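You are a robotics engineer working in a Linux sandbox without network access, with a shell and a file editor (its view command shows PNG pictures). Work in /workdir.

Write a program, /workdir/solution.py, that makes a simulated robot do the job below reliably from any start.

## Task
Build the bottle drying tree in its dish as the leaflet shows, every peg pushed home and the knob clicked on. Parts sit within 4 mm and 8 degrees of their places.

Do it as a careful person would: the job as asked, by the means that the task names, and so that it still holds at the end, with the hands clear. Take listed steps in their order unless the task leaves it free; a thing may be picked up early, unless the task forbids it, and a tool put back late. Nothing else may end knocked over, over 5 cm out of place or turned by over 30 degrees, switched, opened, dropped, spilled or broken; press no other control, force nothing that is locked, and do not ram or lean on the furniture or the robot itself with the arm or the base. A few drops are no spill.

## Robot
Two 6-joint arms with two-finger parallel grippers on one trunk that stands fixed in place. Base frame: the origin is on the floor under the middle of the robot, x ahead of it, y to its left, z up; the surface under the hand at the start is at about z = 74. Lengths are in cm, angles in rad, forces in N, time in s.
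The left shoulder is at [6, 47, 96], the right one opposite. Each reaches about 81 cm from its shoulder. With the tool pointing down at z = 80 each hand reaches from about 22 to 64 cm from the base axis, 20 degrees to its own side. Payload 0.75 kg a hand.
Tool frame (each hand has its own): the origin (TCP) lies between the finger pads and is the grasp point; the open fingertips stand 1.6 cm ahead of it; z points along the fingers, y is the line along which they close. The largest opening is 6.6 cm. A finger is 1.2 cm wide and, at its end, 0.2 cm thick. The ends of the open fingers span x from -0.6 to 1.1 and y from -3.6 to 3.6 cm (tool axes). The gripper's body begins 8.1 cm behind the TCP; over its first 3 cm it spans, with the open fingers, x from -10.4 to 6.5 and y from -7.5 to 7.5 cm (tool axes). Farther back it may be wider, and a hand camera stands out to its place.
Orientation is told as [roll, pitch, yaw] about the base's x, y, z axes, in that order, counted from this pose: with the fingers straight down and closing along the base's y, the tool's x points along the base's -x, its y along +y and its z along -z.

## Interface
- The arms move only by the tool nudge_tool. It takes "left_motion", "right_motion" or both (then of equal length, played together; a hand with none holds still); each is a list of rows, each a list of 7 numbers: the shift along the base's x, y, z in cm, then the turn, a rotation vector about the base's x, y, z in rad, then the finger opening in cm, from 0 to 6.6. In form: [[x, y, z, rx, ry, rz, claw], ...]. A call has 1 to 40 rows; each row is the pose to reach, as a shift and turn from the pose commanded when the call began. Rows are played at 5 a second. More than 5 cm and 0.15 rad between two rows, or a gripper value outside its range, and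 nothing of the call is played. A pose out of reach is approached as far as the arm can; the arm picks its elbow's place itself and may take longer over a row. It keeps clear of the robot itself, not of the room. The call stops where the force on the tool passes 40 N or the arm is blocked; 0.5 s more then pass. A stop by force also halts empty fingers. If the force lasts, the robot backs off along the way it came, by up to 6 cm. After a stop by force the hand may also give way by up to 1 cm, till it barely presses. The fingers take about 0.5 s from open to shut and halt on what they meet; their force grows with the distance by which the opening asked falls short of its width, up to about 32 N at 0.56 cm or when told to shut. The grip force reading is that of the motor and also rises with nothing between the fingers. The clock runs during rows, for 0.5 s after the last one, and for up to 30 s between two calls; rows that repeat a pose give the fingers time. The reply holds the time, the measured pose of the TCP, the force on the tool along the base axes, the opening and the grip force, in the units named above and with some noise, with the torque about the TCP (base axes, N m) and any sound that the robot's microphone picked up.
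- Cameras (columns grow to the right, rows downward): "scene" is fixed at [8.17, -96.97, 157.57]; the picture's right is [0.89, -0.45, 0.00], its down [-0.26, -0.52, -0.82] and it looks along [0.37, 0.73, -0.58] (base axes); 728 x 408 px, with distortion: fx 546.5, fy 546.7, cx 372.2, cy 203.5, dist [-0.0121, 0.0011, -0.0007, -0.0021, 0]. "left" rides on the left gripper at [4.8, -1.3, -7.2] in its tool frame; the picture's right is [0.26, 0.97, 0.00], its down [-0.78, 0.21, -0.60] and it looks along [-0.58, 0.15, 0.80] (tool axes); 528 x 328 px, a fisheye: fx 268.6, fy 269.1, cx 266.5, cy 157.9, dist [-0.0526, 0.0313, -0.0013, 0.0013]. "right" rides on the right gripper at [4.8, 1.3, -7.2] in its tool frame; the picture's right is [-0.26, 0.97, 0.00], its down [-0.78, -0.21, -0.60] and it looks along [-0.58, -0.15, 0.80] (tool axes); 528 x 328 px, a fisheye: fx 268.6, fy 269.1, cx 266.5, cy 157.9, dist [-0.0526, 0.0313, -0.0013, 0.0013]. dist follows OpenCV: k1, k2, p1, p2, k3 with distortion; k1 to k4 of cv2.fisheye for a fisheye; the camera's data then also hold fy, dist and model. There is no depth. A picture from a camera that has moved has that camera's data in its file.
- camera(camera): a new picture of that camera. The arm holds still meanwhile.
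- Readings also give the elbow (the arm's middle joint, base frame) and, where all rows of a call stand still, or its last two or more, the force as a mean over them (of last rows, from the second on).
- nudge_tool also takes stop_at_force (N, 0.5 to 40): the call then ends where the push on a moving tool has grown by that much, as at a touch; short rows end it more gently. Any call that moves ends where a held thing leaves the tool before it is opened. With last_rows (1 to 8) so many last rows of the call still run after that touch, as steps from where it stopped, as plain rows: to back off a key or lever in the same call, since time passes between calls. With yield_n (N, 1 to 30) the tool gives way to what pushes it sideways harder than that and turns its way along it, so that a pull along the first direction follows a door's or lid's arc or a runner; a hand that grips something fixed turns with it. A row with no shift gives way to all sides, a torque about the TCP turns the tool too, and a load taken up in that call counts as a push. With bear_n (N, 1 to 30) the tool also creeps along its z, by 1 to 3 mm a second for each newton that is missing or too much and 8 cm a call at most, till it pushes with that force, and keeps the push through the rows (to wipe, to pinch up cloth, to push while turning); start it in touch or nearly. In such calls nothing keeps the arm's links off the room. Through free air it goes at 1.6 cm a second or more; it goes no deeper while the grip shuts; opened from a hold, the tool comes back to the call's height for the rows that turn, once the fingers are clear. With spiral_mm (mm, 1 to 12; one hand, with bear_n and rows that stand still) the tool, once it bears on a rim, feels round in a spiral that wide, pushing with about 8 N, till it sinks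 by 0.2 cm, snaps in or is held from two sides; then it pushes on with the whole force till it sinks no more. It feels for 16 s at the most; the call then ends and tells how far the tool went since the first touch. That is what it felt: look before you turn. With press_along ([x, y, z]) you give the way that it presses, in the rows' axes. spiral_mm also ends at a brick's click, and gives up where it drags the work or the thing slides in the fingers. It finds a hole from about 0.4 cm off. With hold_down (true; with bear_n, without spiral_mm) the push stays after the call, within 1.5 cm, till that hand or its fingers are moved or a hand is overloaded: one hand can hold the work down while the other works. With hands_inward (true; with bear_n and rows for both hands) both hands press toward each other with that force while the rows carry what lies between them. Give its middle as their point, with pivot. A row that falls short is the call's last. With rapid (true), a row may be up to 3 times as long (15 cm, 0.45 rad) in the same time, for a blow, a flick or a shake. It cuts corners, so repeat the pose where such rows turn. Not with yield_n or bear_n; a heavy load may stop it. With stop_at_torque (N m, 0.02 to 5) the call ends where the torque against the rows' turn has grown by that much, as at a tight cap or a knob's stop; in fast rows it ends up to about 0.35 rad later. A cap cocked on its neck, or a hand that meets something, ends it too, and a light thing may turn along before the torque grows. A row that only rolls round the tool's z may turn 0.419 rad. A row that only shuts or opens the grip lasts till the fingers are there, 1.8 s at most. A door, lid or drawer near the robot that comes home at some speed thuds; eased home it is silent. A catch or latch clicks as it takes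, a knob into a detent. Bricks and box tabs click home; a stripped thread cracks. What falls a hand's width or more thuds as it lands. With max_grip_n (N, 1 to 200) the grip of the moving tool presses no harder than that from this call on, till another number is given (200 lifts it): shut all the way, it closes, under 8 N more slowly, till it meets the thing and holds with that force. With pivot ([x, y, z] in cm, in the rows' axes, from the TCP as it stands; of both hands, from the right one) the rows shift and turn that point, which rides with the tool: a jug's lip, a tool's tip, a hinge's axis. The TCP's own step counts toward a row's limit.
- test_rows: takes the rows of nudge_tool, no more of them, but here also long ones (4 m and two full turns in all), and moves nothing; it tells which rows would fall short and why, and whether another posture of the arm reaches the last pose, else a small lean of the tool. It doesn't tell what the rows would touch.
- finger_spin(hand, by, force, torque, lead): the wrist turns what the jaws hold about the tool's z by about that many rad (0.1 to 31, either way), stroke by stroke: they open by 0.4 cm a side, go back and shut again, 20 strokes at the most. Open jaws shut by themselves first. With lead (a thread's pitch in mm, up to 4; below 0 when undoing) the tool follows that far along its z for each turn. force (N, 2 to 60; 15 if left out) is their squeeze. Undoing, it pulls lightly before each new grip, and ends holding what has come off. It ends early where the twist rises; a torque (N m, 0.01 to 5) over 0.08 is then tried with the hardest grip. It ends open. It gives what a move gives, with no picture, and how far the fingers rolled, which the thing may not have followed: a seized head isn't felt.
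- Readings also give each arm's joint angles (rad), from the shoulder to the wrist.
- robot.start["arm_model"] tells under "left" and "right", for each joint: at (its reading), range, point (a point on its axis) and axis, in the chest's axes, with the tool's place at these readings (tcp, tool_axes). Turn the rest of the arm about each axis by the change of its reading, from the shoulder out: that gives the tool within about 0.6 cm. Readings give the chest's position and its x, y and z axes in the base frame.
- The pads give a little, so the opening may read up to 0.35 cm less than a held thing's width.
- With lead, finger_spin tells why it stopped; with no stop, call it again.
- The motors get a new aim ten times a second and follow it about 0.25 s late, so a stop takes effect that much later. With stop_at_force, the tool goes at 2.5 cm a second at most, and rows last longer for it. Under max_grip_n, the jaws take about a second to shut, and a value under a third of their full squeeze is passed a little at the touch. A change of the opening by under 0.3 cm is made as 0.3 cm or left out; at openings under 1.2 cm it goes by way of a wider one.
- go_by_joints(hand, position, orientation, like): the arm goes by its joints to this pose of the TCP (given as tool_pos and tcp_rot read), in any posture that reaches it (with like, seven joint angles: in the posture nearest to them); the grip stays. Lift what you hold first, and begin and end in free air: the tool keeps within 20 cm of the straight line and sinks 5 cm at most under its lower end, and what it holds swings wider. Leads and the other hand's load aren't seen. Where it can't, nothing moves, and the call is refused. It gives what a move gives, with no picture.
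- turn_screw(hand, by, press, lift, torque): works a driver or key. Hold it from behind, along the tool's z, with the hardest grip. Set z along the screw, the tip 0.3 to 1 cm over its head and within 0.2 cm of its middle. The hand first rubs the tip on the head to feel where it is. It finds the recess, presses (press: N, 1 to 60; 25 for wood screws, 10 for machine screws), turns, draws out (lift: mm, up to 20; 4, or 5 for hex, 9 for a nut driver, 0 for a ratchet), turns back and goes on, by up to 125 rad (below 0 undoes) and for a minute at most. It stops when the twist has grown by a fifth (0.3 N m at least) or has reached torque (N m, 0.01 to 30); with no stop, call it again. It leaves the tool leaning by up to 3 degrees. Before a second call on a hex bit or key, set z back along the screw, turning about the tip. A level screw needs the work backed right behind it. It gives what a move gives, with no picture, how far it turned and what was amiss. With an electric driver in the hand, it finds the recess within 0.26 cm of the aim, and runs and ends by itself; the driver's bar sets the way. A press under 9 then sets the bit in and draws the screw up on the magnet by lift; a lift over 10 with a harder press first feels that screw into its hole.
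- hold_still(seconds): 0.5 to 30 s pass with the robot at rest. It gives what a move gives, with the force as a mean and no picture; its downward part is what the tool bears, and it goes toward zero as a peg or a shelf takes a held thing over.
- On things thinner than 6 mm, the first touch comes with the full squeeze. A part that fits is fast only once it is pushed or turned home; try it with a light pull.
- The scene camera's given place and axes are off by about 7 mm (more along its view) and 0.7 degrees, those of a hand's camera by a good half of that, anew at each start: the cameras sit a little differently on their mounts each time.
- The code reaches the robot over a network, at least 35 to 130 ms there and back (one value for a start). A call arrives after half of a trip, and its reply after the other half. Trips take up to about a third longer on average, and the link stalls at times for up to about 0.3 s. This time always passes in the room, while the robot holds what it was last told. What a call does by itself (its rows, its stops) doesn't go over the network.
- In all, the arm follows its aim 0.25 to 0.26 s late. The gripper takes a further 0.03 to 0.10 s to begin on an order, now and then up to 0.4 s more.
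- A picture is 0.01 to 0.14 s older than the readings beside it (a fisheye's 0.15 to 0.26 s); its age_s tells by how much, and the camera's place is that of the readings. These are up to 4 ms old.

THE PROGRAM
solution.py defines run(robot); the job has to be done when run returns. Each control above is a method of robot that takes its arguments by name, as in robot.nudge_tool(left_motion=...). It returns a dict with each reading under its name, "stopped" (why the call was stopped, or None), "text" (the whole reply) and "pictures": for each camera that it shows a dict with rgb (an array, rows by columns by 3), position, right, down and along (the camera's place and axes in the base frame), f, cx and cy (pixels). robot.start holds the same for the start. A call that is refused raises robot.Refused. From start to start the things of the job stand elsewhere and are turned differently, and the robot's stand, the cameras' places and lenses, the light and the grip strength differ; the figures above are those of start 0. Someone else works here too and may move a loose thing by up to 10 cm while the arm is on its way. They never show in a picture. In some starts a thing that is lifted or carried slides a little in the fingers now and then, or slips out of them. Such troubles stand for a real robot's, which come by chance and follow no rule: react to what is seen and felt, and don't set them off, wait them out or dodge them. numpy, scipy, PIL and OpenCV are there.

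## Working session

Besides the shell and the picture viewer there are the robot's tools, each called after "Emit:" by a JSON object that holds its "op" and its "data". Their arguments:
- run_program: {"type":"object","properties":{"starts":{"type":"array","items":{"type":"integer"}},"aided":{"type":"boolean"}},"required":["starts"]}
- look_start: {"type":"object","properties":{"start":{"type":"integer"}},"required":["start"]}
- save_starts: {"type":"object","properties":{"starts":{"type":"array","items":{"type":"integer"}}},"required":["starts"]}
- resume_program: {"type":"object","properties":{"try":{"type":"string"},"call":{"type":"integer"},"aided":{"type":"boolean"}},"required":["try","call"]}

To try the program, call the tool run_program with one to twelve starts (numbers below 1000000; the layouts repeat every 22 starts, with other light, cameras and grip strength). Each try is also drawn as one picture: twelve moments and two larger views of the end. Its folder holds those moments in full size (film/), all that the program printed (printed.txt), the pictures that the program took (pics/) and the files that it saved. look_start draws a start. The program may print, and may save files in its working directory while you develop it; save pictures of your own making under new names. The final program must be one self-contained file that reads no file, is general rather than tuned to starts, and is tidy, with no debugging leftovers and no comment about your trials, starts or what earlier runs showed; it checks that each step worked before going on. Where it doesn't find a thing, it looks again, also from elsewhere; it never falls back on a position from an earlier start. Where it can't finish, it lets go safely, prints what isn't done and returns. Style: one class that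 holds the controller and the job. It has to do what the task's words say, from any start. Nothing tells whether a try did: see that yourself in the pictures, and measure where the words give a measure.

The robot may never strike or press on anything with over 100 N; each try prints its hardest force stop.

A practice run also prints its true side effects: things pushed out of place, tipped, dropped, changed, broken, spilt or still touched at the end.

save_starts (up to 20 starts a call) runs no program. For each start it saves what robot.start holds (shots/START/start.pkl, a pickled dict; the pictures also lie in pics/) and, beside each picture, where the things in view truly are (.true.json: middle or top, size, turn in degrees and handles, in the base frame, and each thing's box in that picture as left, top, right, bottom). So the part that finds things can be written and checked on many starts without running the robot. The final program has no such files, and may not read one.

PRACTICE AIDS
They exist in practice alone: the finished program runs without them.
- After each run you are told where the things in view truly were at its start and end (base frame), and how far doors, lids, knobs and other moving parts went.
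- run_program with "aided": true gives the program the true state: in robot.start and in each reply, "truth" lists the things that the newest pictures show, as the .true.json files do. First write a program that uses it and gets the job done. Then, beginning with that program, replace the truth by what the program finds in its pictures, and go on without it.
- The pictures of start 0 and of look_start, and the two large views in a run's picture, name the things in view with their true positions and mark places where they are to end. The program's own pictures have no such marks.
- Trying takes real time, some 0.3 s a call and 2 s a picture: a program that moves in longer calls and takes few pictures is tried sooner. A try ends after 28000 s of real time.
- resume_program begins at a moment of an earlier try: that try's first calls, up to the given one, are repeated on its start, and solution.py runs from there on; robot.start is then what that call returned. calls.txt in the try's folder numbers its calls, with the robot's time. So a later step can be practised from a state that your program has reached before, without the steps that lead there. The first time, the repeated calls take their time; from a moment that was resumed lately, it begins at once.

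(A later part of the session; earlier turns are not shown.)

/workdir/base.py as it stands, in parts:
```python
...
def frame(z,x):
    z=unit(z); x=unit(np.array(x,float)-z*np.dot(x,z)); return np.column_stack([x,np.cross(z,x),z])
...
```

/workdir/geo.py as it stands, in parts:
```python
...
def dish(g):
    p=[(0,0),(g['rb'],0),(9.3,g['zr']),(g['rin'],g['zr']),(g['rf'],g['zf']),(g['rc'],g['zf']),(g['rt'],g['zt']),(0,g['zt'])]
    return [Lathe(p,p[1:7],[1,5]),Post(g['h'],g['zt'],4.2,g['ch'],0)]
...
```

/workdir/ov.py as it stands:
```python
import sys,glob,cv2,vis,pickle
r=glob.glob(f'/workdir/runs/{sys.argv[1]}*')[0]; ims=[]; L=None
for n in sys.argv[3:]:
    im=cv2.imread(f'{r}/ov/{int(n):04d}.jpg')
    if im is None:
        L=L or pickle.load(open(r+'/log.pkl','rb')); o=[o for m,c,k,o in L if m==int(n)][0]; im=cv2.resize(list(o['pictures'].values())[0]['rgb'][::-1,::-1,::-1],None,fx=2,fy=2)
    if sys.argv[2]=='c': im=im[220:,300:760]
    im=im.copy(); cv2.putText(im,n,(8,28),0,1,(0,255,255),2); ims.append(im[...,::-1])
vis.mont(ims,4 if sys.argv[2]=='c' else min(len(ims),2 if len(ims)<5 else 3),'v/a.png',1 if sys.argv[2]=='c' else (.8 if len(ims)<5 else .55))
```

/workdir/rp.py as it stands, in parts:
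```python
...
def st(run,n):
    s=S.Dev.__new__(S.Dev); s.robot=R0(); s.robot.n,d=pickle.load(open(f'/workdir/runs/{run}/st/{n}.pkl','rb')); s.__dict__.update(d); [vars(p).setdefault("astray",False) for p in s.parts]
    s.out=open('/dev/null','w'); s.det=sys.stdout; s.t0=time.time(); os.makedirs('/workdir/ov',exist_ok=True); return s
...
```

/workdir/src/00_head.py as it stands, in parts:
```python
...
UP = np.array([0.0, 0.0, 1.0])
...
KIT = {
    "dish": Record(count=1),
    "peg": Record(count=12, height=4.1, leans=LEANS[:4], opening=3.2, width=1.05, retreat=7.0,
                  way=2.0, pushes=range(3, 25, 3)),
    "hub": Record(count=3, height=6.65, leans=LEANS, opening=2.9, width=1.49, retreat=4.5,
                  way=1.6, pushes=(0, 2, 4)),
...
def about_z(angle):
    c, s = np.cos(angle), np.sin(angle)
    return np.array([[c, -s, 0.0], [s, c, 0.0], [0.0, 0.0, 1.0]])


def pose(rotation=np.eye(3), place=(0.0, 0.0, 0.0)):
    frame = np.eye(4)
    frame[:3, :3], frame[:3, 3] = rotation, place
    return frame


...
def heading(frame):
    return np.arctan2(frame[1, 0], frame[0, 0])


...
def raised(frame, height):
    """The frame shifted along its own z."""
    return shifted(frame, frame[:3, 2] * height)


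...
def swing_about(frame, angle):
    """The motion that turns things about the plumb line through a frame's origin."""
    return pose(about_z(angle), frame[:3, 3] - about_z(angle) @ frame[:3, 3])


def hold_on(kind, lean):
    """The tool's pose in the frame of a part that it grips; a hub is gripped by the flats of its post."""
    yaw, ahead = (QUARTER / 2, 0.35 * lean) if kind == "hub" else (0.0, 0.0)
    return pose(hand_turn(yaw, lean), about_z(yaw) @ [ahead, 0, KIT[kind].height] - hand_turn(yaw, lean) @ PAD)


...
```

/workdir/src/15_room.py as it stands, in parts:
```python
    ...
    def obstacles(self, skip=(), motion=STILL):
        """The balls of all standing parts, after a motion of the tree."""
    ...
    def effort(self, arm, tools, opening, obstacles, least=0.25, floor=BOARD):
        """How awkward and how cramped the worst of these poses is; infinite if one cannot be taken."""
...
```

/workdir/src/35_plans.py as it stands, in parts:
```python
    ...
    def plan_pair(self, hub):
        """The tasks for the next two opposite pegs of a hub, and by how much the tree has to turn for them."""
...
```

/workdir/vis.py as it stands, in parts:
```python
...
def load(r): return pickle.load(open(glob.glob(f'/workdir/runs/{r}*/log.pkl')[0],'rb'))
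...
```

```bash
cd /workdir && python3 - <<'E'
import pickle,numpy as np
L=pickle.load(open('runs/032_start6/log.pkl','rb'))
for n,k,kw,o in L:
    if n in(437,438,455,456,463):
        print(n,kw)
        for t in o['truth']:
            if t['centre'][2]>85 or 'dish' in t['name']: print('   ',t['name'],t['centre'],t.get('tilt'),t['yaw'])
E
rm -f v/a.png; python3 ov.py 032_start6 f 437 438 455 456
```

```text
437 {'camera': 'left'}
    bottle tree dish [42.0, -11.0, 77.1] 0 -46.0
    bottle peg [42.1, -6.4, 88.0] 42 112.0
    bottle peg [37.1, -6.0, 95.9] 41 -136.0
    bottle tree hub [42.0, -11.0, 86.5] 0 -91.0
    bottle peg [37.4, -11.0, 88.0] 42 -128.0
    bottle peg [46.7, -15.9, 95.5] 41 130.0
    bottle tree hub [42.0, -11.1, 91.9] 0 -136.0
    bottle peg [46.7, -11.1, 88.0] 42 89.0
    bottle peg [41.9, -15.7, 88.0] 42 0.0
438 {'camera': 'right'}
    bottle tree dish [42.0, -11.0, 77.1] 0 -46.0
    bottle peg [42.1, -6.4, 88.0] 42 112.0
    bottle peg [37.1, -6.0, 95.9] 41 -136.0
    bottle tree hub [42.0, -11.0, 86.5] 0 -91.0
    bottle peg [37.4, -11.0, 88.0] 42 -128.0
    bottle peg [46.7, -15.9, 95.5] 41 130.0
    bottle tree hub [42.0, -11.1, 91.9] 0 -136.0
    bottle peg [46.7, -11.1, 88.0] 42 89.0
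    bottle peg [41.9, -15.7, 88.0] 42 0.0
455 {'camera': 'left'}
    bottle tree dish [42.0, -11.0, 77.1] 0 -46.0
    bottle peg [42.0, -6.3, 88.0] 42 112.0
    bottle peg [37.6, -6.1, 95.3] 48 -141.0
    bottle tree hub [42.0, -11.0, 86.5] 0 -91.0
    bottle peg [37.3, -10.9, 88.0] 42 -129.0
    bottle peg [44.3, -12.9, 95.8] 41 127.0
    bottle tree hub [41.0, -9.6, 94.2] 4 -135.0
    bottle peg [46.6, -11.1, 88.0] 42 89.0
    bottle peg [41.9, -15.6, 88.0] 42 0.0
456 {'camera': 'left'}
    bottle tree dish [42.0, -11.0, 77.1] 0 -46.0
    bottle peg [42.0, -6.3, 88.0] 42 112.0
    bottle peg [37.6, -6.1, 95.4] 48 -141.0
    bottle tree hub [42.0, -11.0, 86.5] 0 -91.0
    bottle peg [37.3, -10.9, 88.0] 42 -129.0
    bottle peg [44.3, -13.0, 95.9] 41 127.0
    bottle tree hub [41.0, -9.7, 94.2] 4 -135.0
    bottle peg [46.6, -11.1, 88.0] 42 89.0
    bottle peg [41.9, -15.6, 88.0] 42 0.0
463 {'camera': 'right'}
    bottle tree dish [42.0, -11.0, 77.1] 0 -46.0
    bottle peg [41.6, -6.6, 88.2] 40 115.0
    bottle peg [36.7, -8.3, 95.7] 34 154.0
    bottle tree hub [42.0, -11.2, 86.6] 3 -86.0
    bottle peg [37.2, -11.7, 87.8] 46 -122.0
    bottle peg [34.5, -17.2, 94.6] 47 61.0
    bottle tree hub [35.5, -12.5, 93.5] 12 168.0
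    bottle peg [46.6, -10.9, 88.2] 41 93.0
    bottle peg [42.2, -15.9, 87.8] 44 4.0
```

View /workdir/v/a.png

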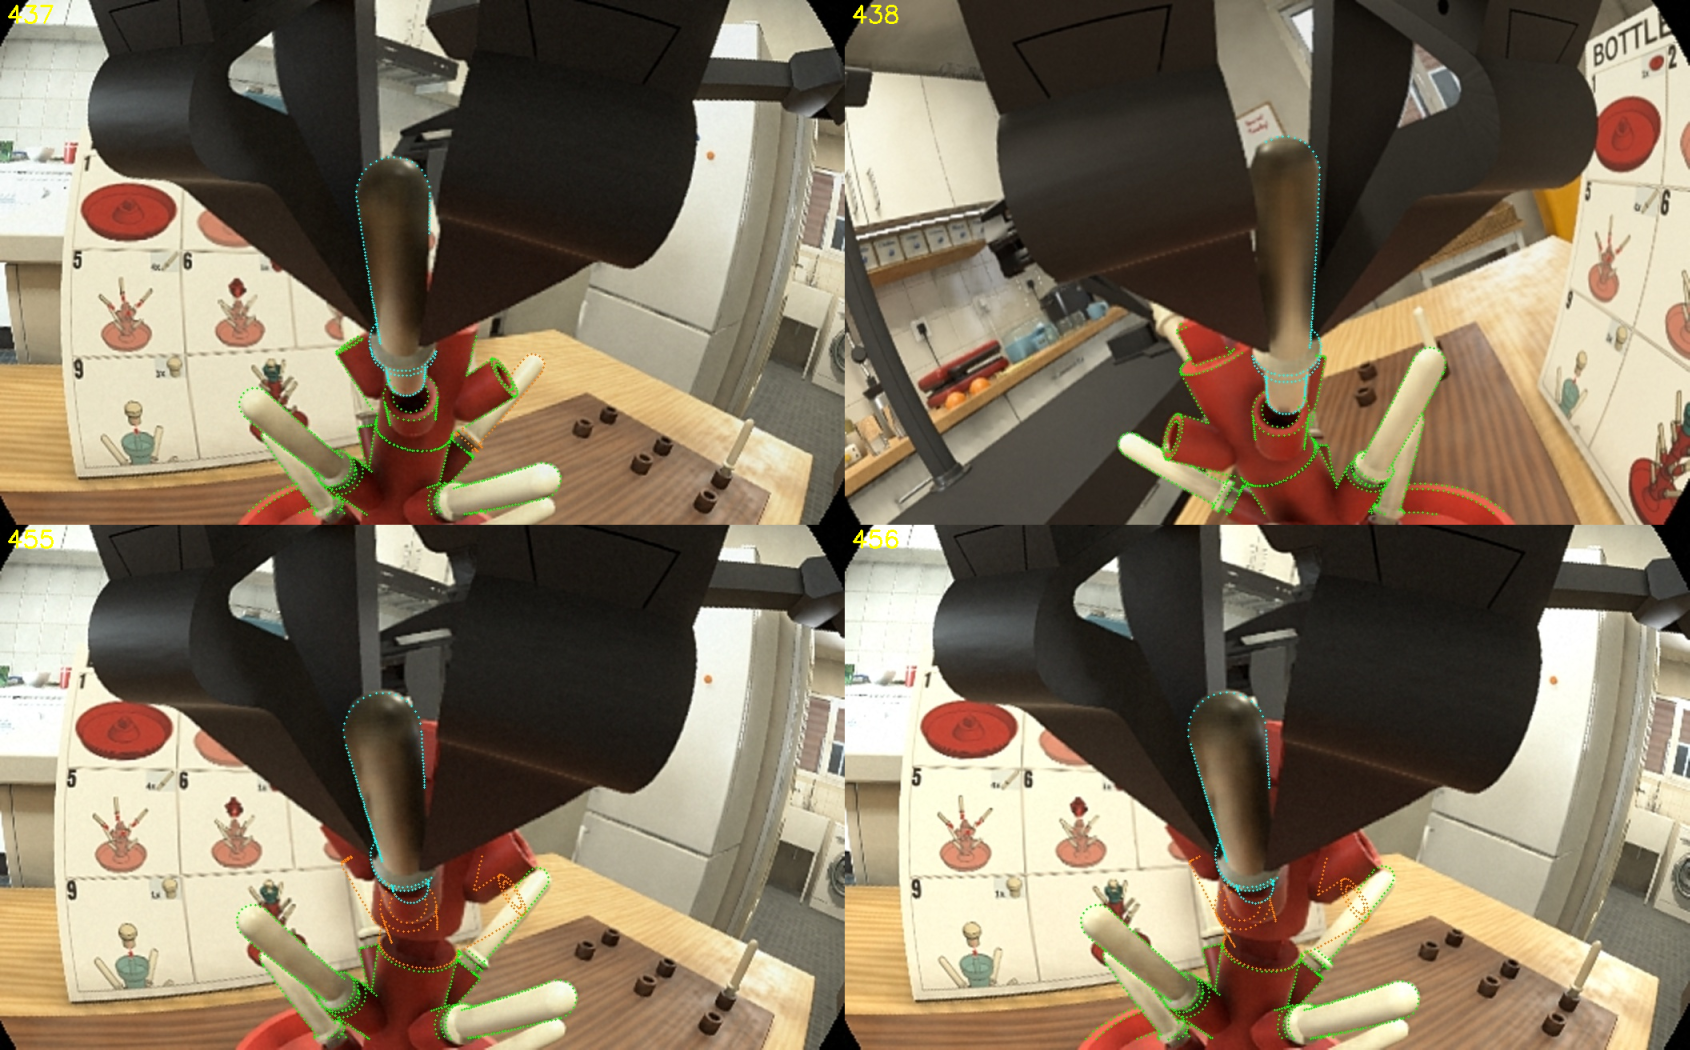

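```bash
cd /workdir && cat > st1.py <<'E'
import re,glob,sys,numpy as np
rows=[]
for f in sorted(glob.glob('runs/02[5-9]_*/det.txt')+glob.glob('runs/03[2-9]_*/det.txt')):
    T=open(f).read()
    for m in re.finditer(r'\[(\d+)\]   press (from .*?)\n\[\d+\]   press (\w+)',T,re.S):
        lines=m.group(2).split('\n')
        P=[[tuple(map(float,x.split())) for x in re.findall(r'\(([^)]*)\)',l)] for l in lines]
        if len(P[0])!=2: continue
        N=[0]+[int(l.split('N')[0]) for l in lines[1:]]
        for k in range(2):
            if P[0][k][2]<1.2: continue
            rows.append((f[5:-8],m.group(1),k,m.group(3),N,np.array([p[k] for p in P])))
print(len(rows))
from collections import Counter
c=Counter()
for r in rows:
    d=2-r[5][:,2]; lat=np.hypot(*r[5][:,:2].T); N=r[4]
    i=np.argmax(d>0.7) if (d>0.7).any() else None
    c[(r[0],N[i] if i else None)]+=1
    stall=[j for j in range(1,len(d)) if d[j]<0.7 and N[j]>=6]
    if i is None or (stall and (lat[stall].max()>0.3 or d[stall].min()<0.33)):
        print(r[:4],' '.join('%d:%.2f/%.2f'%(n,a,b) for n,a,b in list(zip(N,d,lat))[:9]))
by={}
for (a,b),n in c.items(): by.setdefault(a,[]).append((b,n))
for a in by: print(a,by[a])
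E
python3 st1.py | cut -c1-220
```

```text
223
('025_start15', '529', 0, 'False') 0:0.10/0.11 3:0.14/0.30 3:0.14/0.48 6:0.15/0.21
('025_start19', '378', 1, 'True') 0:0.07/0.21 3:0.38/0.14 3:0.50/0.24 3:0.52/0.22 3:0.55/0.31 3:0.59/0.41 3:0.54/0.43 6:0.54/0.39 9:0.79/0.23
('029_start1', '548', 0, 'False') 0:-0.02/0.11 3:0.04/0.09 3:0.03/0.19 3:0.08/0.22 6:0.17/0.19
('032_start0', '498', 0, 'False') 0:0.01/0.36 3:-0.03/0.43 3:-0.09/0.35 6:-0.08/0.30
('032_start6', '451', 0, 'False') 0:0.05/0.05 3:0.26/0.41 6:0.27/0.44 9:0.25/0.41 9:0.25/0.57 9:0.30/0.60 9:0.27/0.49 9:0.29/0.51 12:0.27/0.51
025_start11 [(3, 5), (6, 1)]
025_start15 [(3, 5), (6, 4), (9, 3), (None, 1)]
025_start19 [(3, 7), (6, 2), (9, 1)]
025_start9 [(3, 8), (6, 4)]
029_start0 [(3, 4), (6, 3), (9, 1)]
029_start1 [(3, 6), (6, 4), (9, 2), (None, 1)]
029_start10 [(3, 6), (9, 1), (6, 5)]
029_start3 [(6, 3), (3, 7), (9, 2)]
029_start4 [(3, 8), (6, 2)]
029_start6 [(3, 6), (9, 1), (6, 3)]
029_start7 [(3, 4), (6, 7), (9, 1)]
029_start8 [(3, 7), (6, 4), (9, 1)]
032_start0 [(3, 7), (6, 4), (None, 1), (9, 1)]
032_start10 [(6, 2), (9, 2), (3, 7), (12, 1)]
032_start11 [(3, 10)]
032_start12 [(3, 6), (6, 6)]
032_start14 [(3, 11), (12, 1)]
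032_start2 [(9, 2), (6, 6), (3, 4)]
032_start4 [(3, 7), (6, 5)]
032_start6 [(6, 2), (3, 6), (18, 1), (9, 1)]
```

```bash
cd /workdir && cat rp.py; awk '/^\[569\]/,/^\[584\]/' runs/032_start11/det.txt | cut -c1-200; grep -h "^\[[0-9]*\] move@" runs/032_start*/dev.txt | cut -c1-130 | awk '{print $3,$5,$7,$9,$15,$16,$17,$18,$19,$20}' | head -70 | paste - -
```

```text
"""offline replay helper: st(run,n) -> Dev state without robot; pic(run,n) -> camera reply"""
import pickle,sys,numpy as np,os,cv2,time
import solution as S
sys.modules['__main__'].__dict__.update({k:v for k,v in S.__dict__.items() if not k.startswith('__')})
class R0: 
    n=0; truth=None
    class Refused(Exception): pass
def st(run,n):
    s=S.Dev.__new__(S.Dev); s.robot=R0(); s.robot.n,d=pickle.load(open(f'/workdir/runs/{run}/st/{n}.pkl','rb')); s.__dict__.update(d); [vars(p).setdefault("astray",False) for p in s.parts]
    s.out=open('/dev/null','w'); s.det=sys.stdout; s.t0=time.time(); os.makedirs('/workdir/ov',exist_ok=True); return s
_L={}
def pic(run,n):
    if run not in _L: _L[run]={m:o for m,c,k,o in pickle.load(open(f'/workdir/runs/{run}/log.pkl','rb'))}
    return _L[run][n]
def use(s,run,n):
    o=pic(run,n); s.robot.n=n; s.robot.truth=o.get('truth'); s.robot.camera=lambda camera:o
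    if 'left_tool_pos' in o: s.reading=o
    return s.arms[list(o['pictures'])[0]]
[569]   see r Xpeg2 n157 sh0.35 r1.0 su4 d0.00  | hub15 n339 sh0.88 r0.0 su6 d0.30 T(0.3 -0.3 -0.0)y-0
[569] move@555 r lean 0.6 by 17 turned 17 (53.4 -2.4) T(0.3 -0.3 -0.0)y-0 true yaws -71 19 -28 16
[569]   STEP t=1024 real 1866
[569]   take right hub15 lean 0.65
[571]   see r hub15 n341 sh0.84 r0.0 su5 d0.03 T(0.3 -0.3 -0.0)y-0
[574]   see r hub15 n362 sh0.90 r0.0 su2 d0.01 T(0.3 -0.3 -0.0)y-0
[578]   grip [1.5]
[578]     got r hub15 off (-0.01 -0.00 -0.01) (0 -0 0) w 1.5
[579]   mv hand 14.1 z0.05 w 1.5 f (-9 -4 -3) true yaws -71 22/t1 -18/t1 29/t1
[580]   mv hand 14.0 z0.05 w 1.51 f (-6 -4 -4) true yaws -71 22/t1 -19/t1 29/t1
[581]   mv hand 13.8 z0.12 w 2.9 f (4 1 1) true yaws -71 21 -27 20
[582]   mv hand 14.1 z3.07 w 2.9 f (6 5 1) true yaws -71 21 -27 20
[583]   see r Xpeg2 n159 sh0.41 r1.0 su5 d0.00  | hub15 n356 sh0.89 r0.0 su2 d0.23 T(0.2 -0.4 -0.0)y-1
[583] move@569 r lean 0.6 by 14 turned 20 (53.3 -2.4) T(0.2 -0.4 -0.0)y-1 true yaws -71 21 -27 20
[583]   STEP t=1046 real 1904
[583]   take right hub15 lean 0.65
[585]   see r hub15 n342 sh0.86 r0.0 su2 d0.01 T(0.2 -0.4 -0.0)y-1
[588]   see r hub15 n362 sh0.79 r0.0 su10 d0.03 T(0.2 -0.4 -0.0)y-1
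[592]   grip [1.5]
[592]     got r hub15 off (0.01 0.03 -0.01) (-0 0 0) w 1.5
[593]   mv hand 10.8 z0.05 w 1.5 f (-6 -3 -2) true yaws -71 22/t1 -18/t1 29/t1
[594]   mv hand 10.9 z0.04 w 1.51 f (-4 -3 -1) true yaws -71 22/t1 -19/t1 29/t1
[595]   mv hand 11.1 z0.11 w 2.91 f (-4 -4 -2) true yaws -71 20 -27 20
[596]   mv hand 10.8 z3.10 w 2.91 f (6 4 1) true yaws -71 20 -27 20
[597]   see r Xpeg2 n159 sh0.00 r0.0 su3 d0.00  | hub15 n345 sh0.87 r0.0 su3 d0.29 T(0.2 -0.4 -0.0)y-0
[597] move@583 r lean 0.6 by 11 turned 21 (53.3 -2.5) T(0.2 -0.4 -0.0)y-0 true yaws -71 20 -27 20
[597]   STEP t=1069 real 1941
[597]   take right hub15 lean 0.65
[599]   see r hub15 n341 sh0.88 r0.0 su4 d0.03 T(0.2 -0.4 -0.0)y-1
[602]   see r hub15 n359 sh0.85 r0.0 su2 d0.01 T(0.2 -0.4 -0.0)y-1
[606]   grip [1.5]
[606]     got r hub15 off (0.04 0.01 0.04) (-0 0 -0) w 1.5
[607]   mv hand 11.0 z0.04 w 1.5 f (-8 -4 -3) true yaws -71 23/t1 -18/t1 29/t1
[608]   mv hand 11.1 z0.06 w 1.5 f (2 2 -0) true yaws -71 22/t1 -19/t1 29/t1
[609]   mv hand 11.3 z0.27 w 2.9 f (-1 -1 -0) true yaws -71 20 -28 18
[610]   mv hand 11.2 z3.17 w 2.9 f (6 5 0) true yaws -71 20 -28 18
[611]   see r Xpeg2 n161 sh0.36 r1.0 su1 d0.00  | hub15 n358 sh0.87 r0.0 su4 d0.19 T(0.2 -0.4 -0.0)y-0
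[611] move@597 r lean 0.6 by 11 turned 19 (53.3 -2.4) T(0.2 -0.4 -0.0)y-0 true yaws -71 20 -28 18
[611]   STEP t=1091 real 1976
[611]   take right hub15 lean 0.65
[613]   see r hub15 n346 sh0.82 r0.0 su6 d0.03 T(0.2 -0.4 -0.0)y-0
[616]   see r hub15 n367 sh0.84 r0.0 su4 d0.02 T(0.2 -0.4 -0.0)y-0
[620]   grip [1.5]
[620]     got r hub15 off (0.02 -0.11 0.07) (0 -0 0) w 1.5
[621]   mv hand 14.1 z0.03 w 1.51 f (-5 -4 -2) true yaws -71 23 -17/t1 30/t1/z92.0
[622]   mv hand 13.9 z0.03 w 1.51 f (2 2 1) true yaws -71 23/t1 -18/t1 29/t1/z92.0
[623]   mv hand 14.3 z0.10 w 2.91 f (-5 -3 -1) true yaws -71 20 -27 18
[624]   mv hand 14.3 z3.04 w 2.91 f (2 3 -0) true yaws -71 20 -27 18
[625]   see r Xpeg2 n172 sh0.35 r1.0 su3 d0.00  | Xpeg5 n47 sh0.00 r0.0 su4 d0.00  | hub15 n357 sh0.76 r0.0 su3 d0.66 T(0.0 -0.5 -0.0)y-1
[625] move@611 r lean 0.6 by 14 turned 19 (53.1 -2.6) T(0.0 -0.5 -0.0)y-1 true yaws -71 20 -27 18
[625]   STEP t=1113 real 2015
[625]   take right hub15 lean 0.65
[627]   see r hub15 n341 sh0.80 r0.0 su7 d0.06 T(0.1 -0.5 -0.0)y-1
[630]   see r hub15 n361 sh0.85 r0.0 su2 d0.02 T(0.1 -0.5 -0.0)y-1
[634]   grip [1.5]
[634]     got r hub15 off (-0.11 -0.13 0.07) (0 -1 0) w 1.5
[635]   mv hand 13.7 z0.07 w 1.5 f (-8 -5 -2) true yaws -71 23/t1 -18/t1 30/t1
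[636]   mv hand 13.6 z0.05 w 1.51 f (4 3 4) true yaws -71 22/t1 -18/t2 29/t2/z92.0
[637]   mv hand 13.7 z0.01 w 2.91 f (2 0 0) true yaws -71 18 -29 17
[638]   mv hand 13.7 z3.15 w 2.91 f (5 5 1) true yaws -71 18 -29 17
[639]   see r Xpeg2 n113 sh0.51 r1.0 su12 d0.00  | Xpeg5 n51 sh0.00 r0.0 su3 d0.00  | hub15 n349 sh0.81 r0.0 su3 d0.51 T(0.2 -0.3 -0.0)y-0
[639] move@625 r lean 0.6 by 14 turned 18 (53.3 -2.4) T(0.2 -0.3 -0.0)y-0 true yaws -71 18 -29 17
[639]   STEP t=1136 real 2053
[639]   take right hub15 lean 0.65
[641]   see r hub15 n339 sh0.83 r0.0 su4 d0.03 T(0.2 -0.3 -0.0)y-0
[644]   see r hub15 n362 sh0.88 r0.0 su1 d0.01 T(0.2 -0.3 -0.0)y-1
[648]   grip [1.5]
[648]     got r hub15 off (-0.10 -0.07 0.05) (-0 -0 0) w 1.5
[649]   mv hand 13.8 z0.05 w 1.5 f (-7 -4 -2) true yaws -71 23/t1 -18/t1 30/t1/z92.0
[650]   mv hand 13.8 z0.04 w 1.51 f (1 0 2) true yaws -71 22/t1 -19/t1 29/t1/z92.0
[651]   mv hand 13.8 z-0.02 w 2.91 f (1 1 -1) true yaws -71 20 -28 18
[652]   mv hand 14.1 z3.06 w 2.91 f (5 4 -1) true yaws -71 20 -28 18
[653]   see r Xpeg2 n152 sh0.37 r1.0 su1 d0.00  | hub15 n357 sh0.90 r0.0 su2 d0.20 T(0.2 -0.4 -0.0)y-1
[653] move@639 r lean 0.6 by 14 turned 19 (53.3 -2.4) T(0.2 -0.4 -0.0)y-1 true yaws -71 20 -28 18
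[653]   STEP t=1159 real 2096
[653]   take right hub15 lean 0.65
[655]   see r hub15 n336 sh0.85 r0.0 su3 d0.03 T(0.2 -0.4 -0.0)y-1
[658]   see r peg5 n79 sh0.73 r1.0 su21 d0.07 T(0.2 -0.2 0.1) | hub15 n362 sh0.87 r0.0 su5 d0.03 T(0.1 -0.4 -0.0)y-1
[662]   grip [1.5]
[662]     got r hub15 off (-0.02 -0.04 0.04) (0 -0 -0) w 1.5
[663]   mv hand 13.7 z0.04 w 1.5 f (-5 -4 -2) true yaws -71 23 -18/t1 30/t1
[664]   mv hand 13.7 z0.04 w 1.51 f (-5 -2 -2) true yaws -71 23 -18/t1 29/t1
[665]   mv hand 13.9 z0.05 w 2.91 f (-4 -3 -0) true yaws -71 20 -27 18
[666]   mv hand 14.0 z3.03 w 2.91 f (7 5 0) true yaws -71 20 -27 18
[667]   see r Xpeg2 n115 sh0.45 r1.0 su9 d0.00  | Xpeg5 n46 sh0.00 r0.0 su2 d0.00  | hub15 n361 sh0.76 r0.0 su2 d0.25 T(0.2 -0.3 -0.0)y-1
[667] move@653 r lean 0.6 by 14 turned 19 (53.4 -2.4) T(0.2 -0.3 -0.0)y-1 true yaws -71 20 -27 18
[667]   STEP t=1182 real 2137
[667]   take right hub15 lean 0.65
[669]   see r hub15 n341 sh0.82 r0.0 su2 d0.02 T(0.2 -0.3 -0.0)y-1
[672]   see r hub15 n364 sh0.85 r0.0 su1 d0.02 T(0.2 -0.3 -0.0)y-1
[676]   grip [1.5]
[676]     got r hub15 off (0.09 -0.12 0.07) (0 0 0) w 1.5
[677]   mv hand 13.7 z0.04 w 1.5 f (-6 -5 -3) true yaws -71 23 -18 30
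[678]   mv hand 13.5 z0.02 w 1.51 f (2 2 2) true yaws -71 22 -19/t1 29/t1
[679]   mv hand 13.8 z0.01 w 2.91 f (-4 -3 -1) true yaws -71 21 -26 20
[680]   mv hand 13.5 z3.13 w 2.91 f (6 6 0) true yaws -71 21 -26 20
[681]   see r Xpeg2 n112 sh0.38 r1.0 su6 d0.00  | Xpeg5 n59 sh0.00 r0.0 su3 d0.00  | hub15 n343 sh0.76 r0.0 su2 d0.31 T(0.3 -0.3 -0.0)y-1
[681] move@667 r lean 0.6 by 14 turned 21 (53.4 -2.4) T(0.3 -0.3 -0.0)y-1 true yaws -71 21 -26 20
[681]   STEP t=1205 real 2179
[681]   take right hub15 lean 0.65
[683]   see r hub15 n325 sh0.86 r0.0 su1 d0.01 T(0.3 -0.4 -0.0)y-1
[686]   see r hub15 n383 sh0.85 r0.0 su1 d0.01 T(0.2 -0.3 -0.0)y-1
[690]   grip [1.5]
[690]     got r hub15 off (-0.04 -0.00 0.00) (0 -0 0) w 1.5
[691]   mv hand 13.8 z0.04 w 1.51 f (-8 -5 -2) true yaws -70 23 -17/t1 31/t1
[692]   mv hand 13.5 z0.02 w 1.51 f (5 3 4) true yaws -70 23/t1 -18/t1 30/t1
[693]   mv hand 13.9 z0.14 w 2.92 f (-0 -1 0) true yaws -70 20 -28 17
[694]   mv hand 13.7 z3.15 w 2.92 f (7 6 1) true yaws -70 20 -28 17
[695]   see r Xpeg2 n154 sh0.29 r1.0 su1 d0.00  | Xpeg5 n43 sh0.00 r0.0 su5 d0.00  | hub15 n342 sh0.75 r0.0 su3 d0.45 T(0.3 -0.3 -0.0)y-0
[695] move@681 r lean 0.6 by 14 turned 18 (53.4 -2.4) T(0.3 -0.3 -0.0)y-0 true yaws -70 20 -28 17
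[695]   STEP t=1228 real 2217
[695]   take right hub15 lean 0.65
[697]   see r hub15 n332 sh0.84 r0.0 su1 d0.01 T(0.2 -0.3 -0.0)y-0
[700]   see r hub15 n364 sh0.86 r0.0 su1 d0.01 T(0.2 -0.3 -0.0)y-0
[704]   grip [1.5]
[704]     got r hub15 off (-0.12 -0.10 0.01) (0 -0 0) w 1.5
[705]   mv hand 13.9 z0.13 w 1.5 f (-8 -5 -3) true yaws -70 23 -17 30/z92.0
[706]   mv hand 13.7 z0.11 w 1.51 f (5 3 5) true yaws -70 23/t1 -18/t1 29/t1/z92.0
[707]   mv hand 13.7 z0.11 w 2.91 f (1 0 0) true yaws -70 21 -25 20
[708]   mv hand 14.1 z3.20 w 2.91 f (2 2 -1) true yaws -70 21 -25 20
[709]   see r Xpeg2 n159 sh0.00 r0.0 su4 d0.00  | Xpeg5 n54 sh0.00 r0.0 su3 d0.00  | hub15 n364 sh0.78 r0.0 su3 d0.68 T(0.0 -0.4 -0.0)y-0
[709] move@695 r lean 0.6 by 14 turned 21 (53.1 -2.6) T(0.0 -0.4 -0.0)y-0 true yaws -70 21 -25 20
[709]   STEP t=1250 real 2257
[709]   take right hub15 lean 0.65
[711]   see r hub15 n337 sh0.88 r0.0 su5 d0.07 T(0.1 -0.4 -0.0)y-0
[714]   see r hub15 n378 sh0.82 r0.0 su3 d0.02 T(0.1 -0.4 -0.0)y-1
[718]   grip [1.5]
[718]     got r hub15 off (0.11 -0.11 0.22) (-0 0 0) w 1.5
[719]   mv hand 11.1 z0.13 w 1.5 f (-8 -5 -1) true yaws -70 23/t1 -18/t1 30/t1/z92.0
[720]   mv hand 11.1 z0.14 w 1.5 f (1 1 0) true yaws -70 23/t1 -18/t1 29/t1/z92.0
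[721]   mv hand 11.3 z0.28 w 2.9 f (-2 -2 -0) true yaws -70 21 -26 19
[722]   mv hand 11.4 z3.37 w 2.9 f (6 6 1) true yaws -70 21 -26 19
[723]   see r Xpeg2 n106 sh0.50 r1.0 su8 d0.00  | hub15 n331 sh0.89 r0.0 su3 d0.13 T(0.2 -0.3 -0.0)y-0
[723] move@709 r lean 0.6 by 11 turned 20 (53.4 -2.4) T(0.2 -0.3 -0.0)y-0 true yaws -70 21 -26 19
[725] END t=1279 real 2302 {'peg': 2, 'cup': 1, 'knob': 1} pegs 10 proud max 0.02 z(81.1 86.5 91.9) true yaws -70 21 -26 19 dish moved 4.1 20
r 0.4 0 -1 true yaws -80 10  	r 0.5 89 85 true yaws 7 97  
r 0.4 -52 36 true yaws -43 47 92 	r 0.5 -66 -23 true yaws -101 -10 34 
r 0.6 77 41 true yaws -37 53 97 51	r 0.5 -40 3 true yaws -72 17 60 14
r 0.5 -60 -58 true yaws -146 122  	r 0.4 -23 -79 true yaws -169 101  
r 0.4 43 -38 true yaws -127 143 -172 	r 0.5 52 7 true yaws -84 -173 -127 
r 0.4 37 42 true yaws -48 -137 -91 	r 0.5 46 86 true yaws -4 -94 -47 88
r 0.6 -54 47 true yaws -45 -134 -88 48	r 0.5 -46 2 true yaws -85 -176 -132 3
r 0.6 0 -3 true yaws -92 -2  	r 0.6 -37 -37 true yaws -126 -36  
r 0.6 -32 -65 true yaws -154 -65  	r 0.6 11 -15 true yaws -107 -15 -60 
r 0.8 60 34 true yaws -54 35 -10 	r 0.6 -37 4 true yaws -83 7 -40 4
r 0.6 29 18 true yaws -71 19 -29 16	r 0.6 14 20 true yaws -71 21 -27 20
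r 0.6 11 22 true yaws -71 21 -26 21	r 0.6 11 16 true yaws -71 17 -30 14
r 0.6 17 17 true yaws -71 19 -28 16	r 0.6 14 20 true yaws -71 21 -27 20
r 0.6 11 21 true yaws -71 20 -27 20	r 0.6 11 19 true yaws -71 20 -28 18
r 0.6 14 19 true yaws -71 20 -27 18	r 0.6 14 18 true yaws -71 18 -29 17
r 0.6 14 19 true yaws -71 20 -28 18	r 0.6 14 19 true yaws -71 20 -27 18
r 0.6 14 21 true yaws -71 21 -26 20	r 0.6 14 18 true yaws -70 20 -28 17
r 0.6 14 21 true yaws -70 21 -25 20	r 0.6 11 20 true yaws -70 21 -26 19
l 0.4 80 77 true yaws -13 77  	l 0.4 -43 37 true yaws -53 37 82 
l 0.5 -69 -26 true yaws -113 -23 20 	r 0.6 -54 -78 true yaws -163 -74 -32 -167
l 0.6 74 -7 true yaws -100 -8 38 -97	r 0.2 77 76 true yaws -15 -104  
r 0.2 -112 -32 true yaws -122 147 11 	r 0.4 -49 -75 true yaws -164 105 -32 -167
l 0.8 74 -4 true yaws -99 173 40 -95	l 0.6 0 2 true yaws -90 1  
l 0.6 52 49 true yaws -43 49  	l 0.6 23 70 true yaws -22 69  
l 0.6 -66 9 true yaws -80 9 54 	l 0.6 -54 -43 true yaws -132 -44 1 
l 0.8 32 -12 true yaws -107 -17 31 -103	l 0.6 60 27 true yaws -58 31 73 -64
l 0.6 -26 66 true yaws -27 65 112 -23	l 0.8 -66 3 true yaws -82 6 49 -88
l 0.0 -89 -87 true yaws -176 93  	l 0.0 123 33 true yaws -58 -147 -100 
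l 0.0 -34 5 true yaws -85 -175 -133 2	l 0.0 57 57 true yaws -34 -124 -77 59
l 0.0 -57 4 true yaws -85 -177 -133 2	r 0.0 0 -2 true yaws -92 -93  
r 0.0 -77 -78 true yaws -168 -169  	r 0.0 43 -35 true yaws -127 -126 -171 
r 0.0 83 45 true yaws -46 -46 -90 	
```

```bash
cd /workdir && cat > a1.py <<'E'
from rp import *
s=st('032_start11',569)
hub=[p for p in s.built if p.kind=='hub'][-1]
T,spin=s.plan_pair(hub); print('spin',np.degrees(spin),'hub heading',np.degrees(heading(hub.frame)),hub.frame[:3,3])
kit=KIT['hub']
for arm in s.arms.values():
  for lean in kit.leans+(0.9,):
    row=''
    for a in range(-180,180,5):
        m=swing_about(s.dish.frame,np.radians(a)); hold=pose(about_z(0),0.1*UP)@hold_on('hub',lean); tool=m@hub.frame@hold
        e=s.effort(arm,[tool,raised(tool,-kit.retreat)],kit.opening,s.obstacles([hub],m))
        row+='.' if e==np.inf else str(min(9,int(e)))
    print(arm.name[0],'%.2f'%lean,row)
print(' '*7+''.join('|' if a%90==0 else ' ' for a in range(-180,180,5)))
E
python3 a1.py
```

```text
spin 74.11713276120742 hub heading -74.11713276120742 [53.37 -2.4  88.37]
l 0.00 ........................................................................
l 0.17 ........................................................................
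l 0.35 ........................................................................
l 0.50 ........................................................................
l 0.65 ............................2111111112..................................
l 0.80 .........................3211111111111123...............................
l 1.00 ........................................................................
l 0.90 ........................................................................
r 0.00 ........................................................................
r 0.17 ........................................................................
r 0.35 ........................................................................
r 0.50 ............................................21000000000012..............
r 0.65 .........................................21000000000000000012...........
r 0.80 ........................................2111111111111111111112..........
r 1.00 ........................................................................
r 0.90 ........................................................................
       |                 |                 |                 |                 
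```

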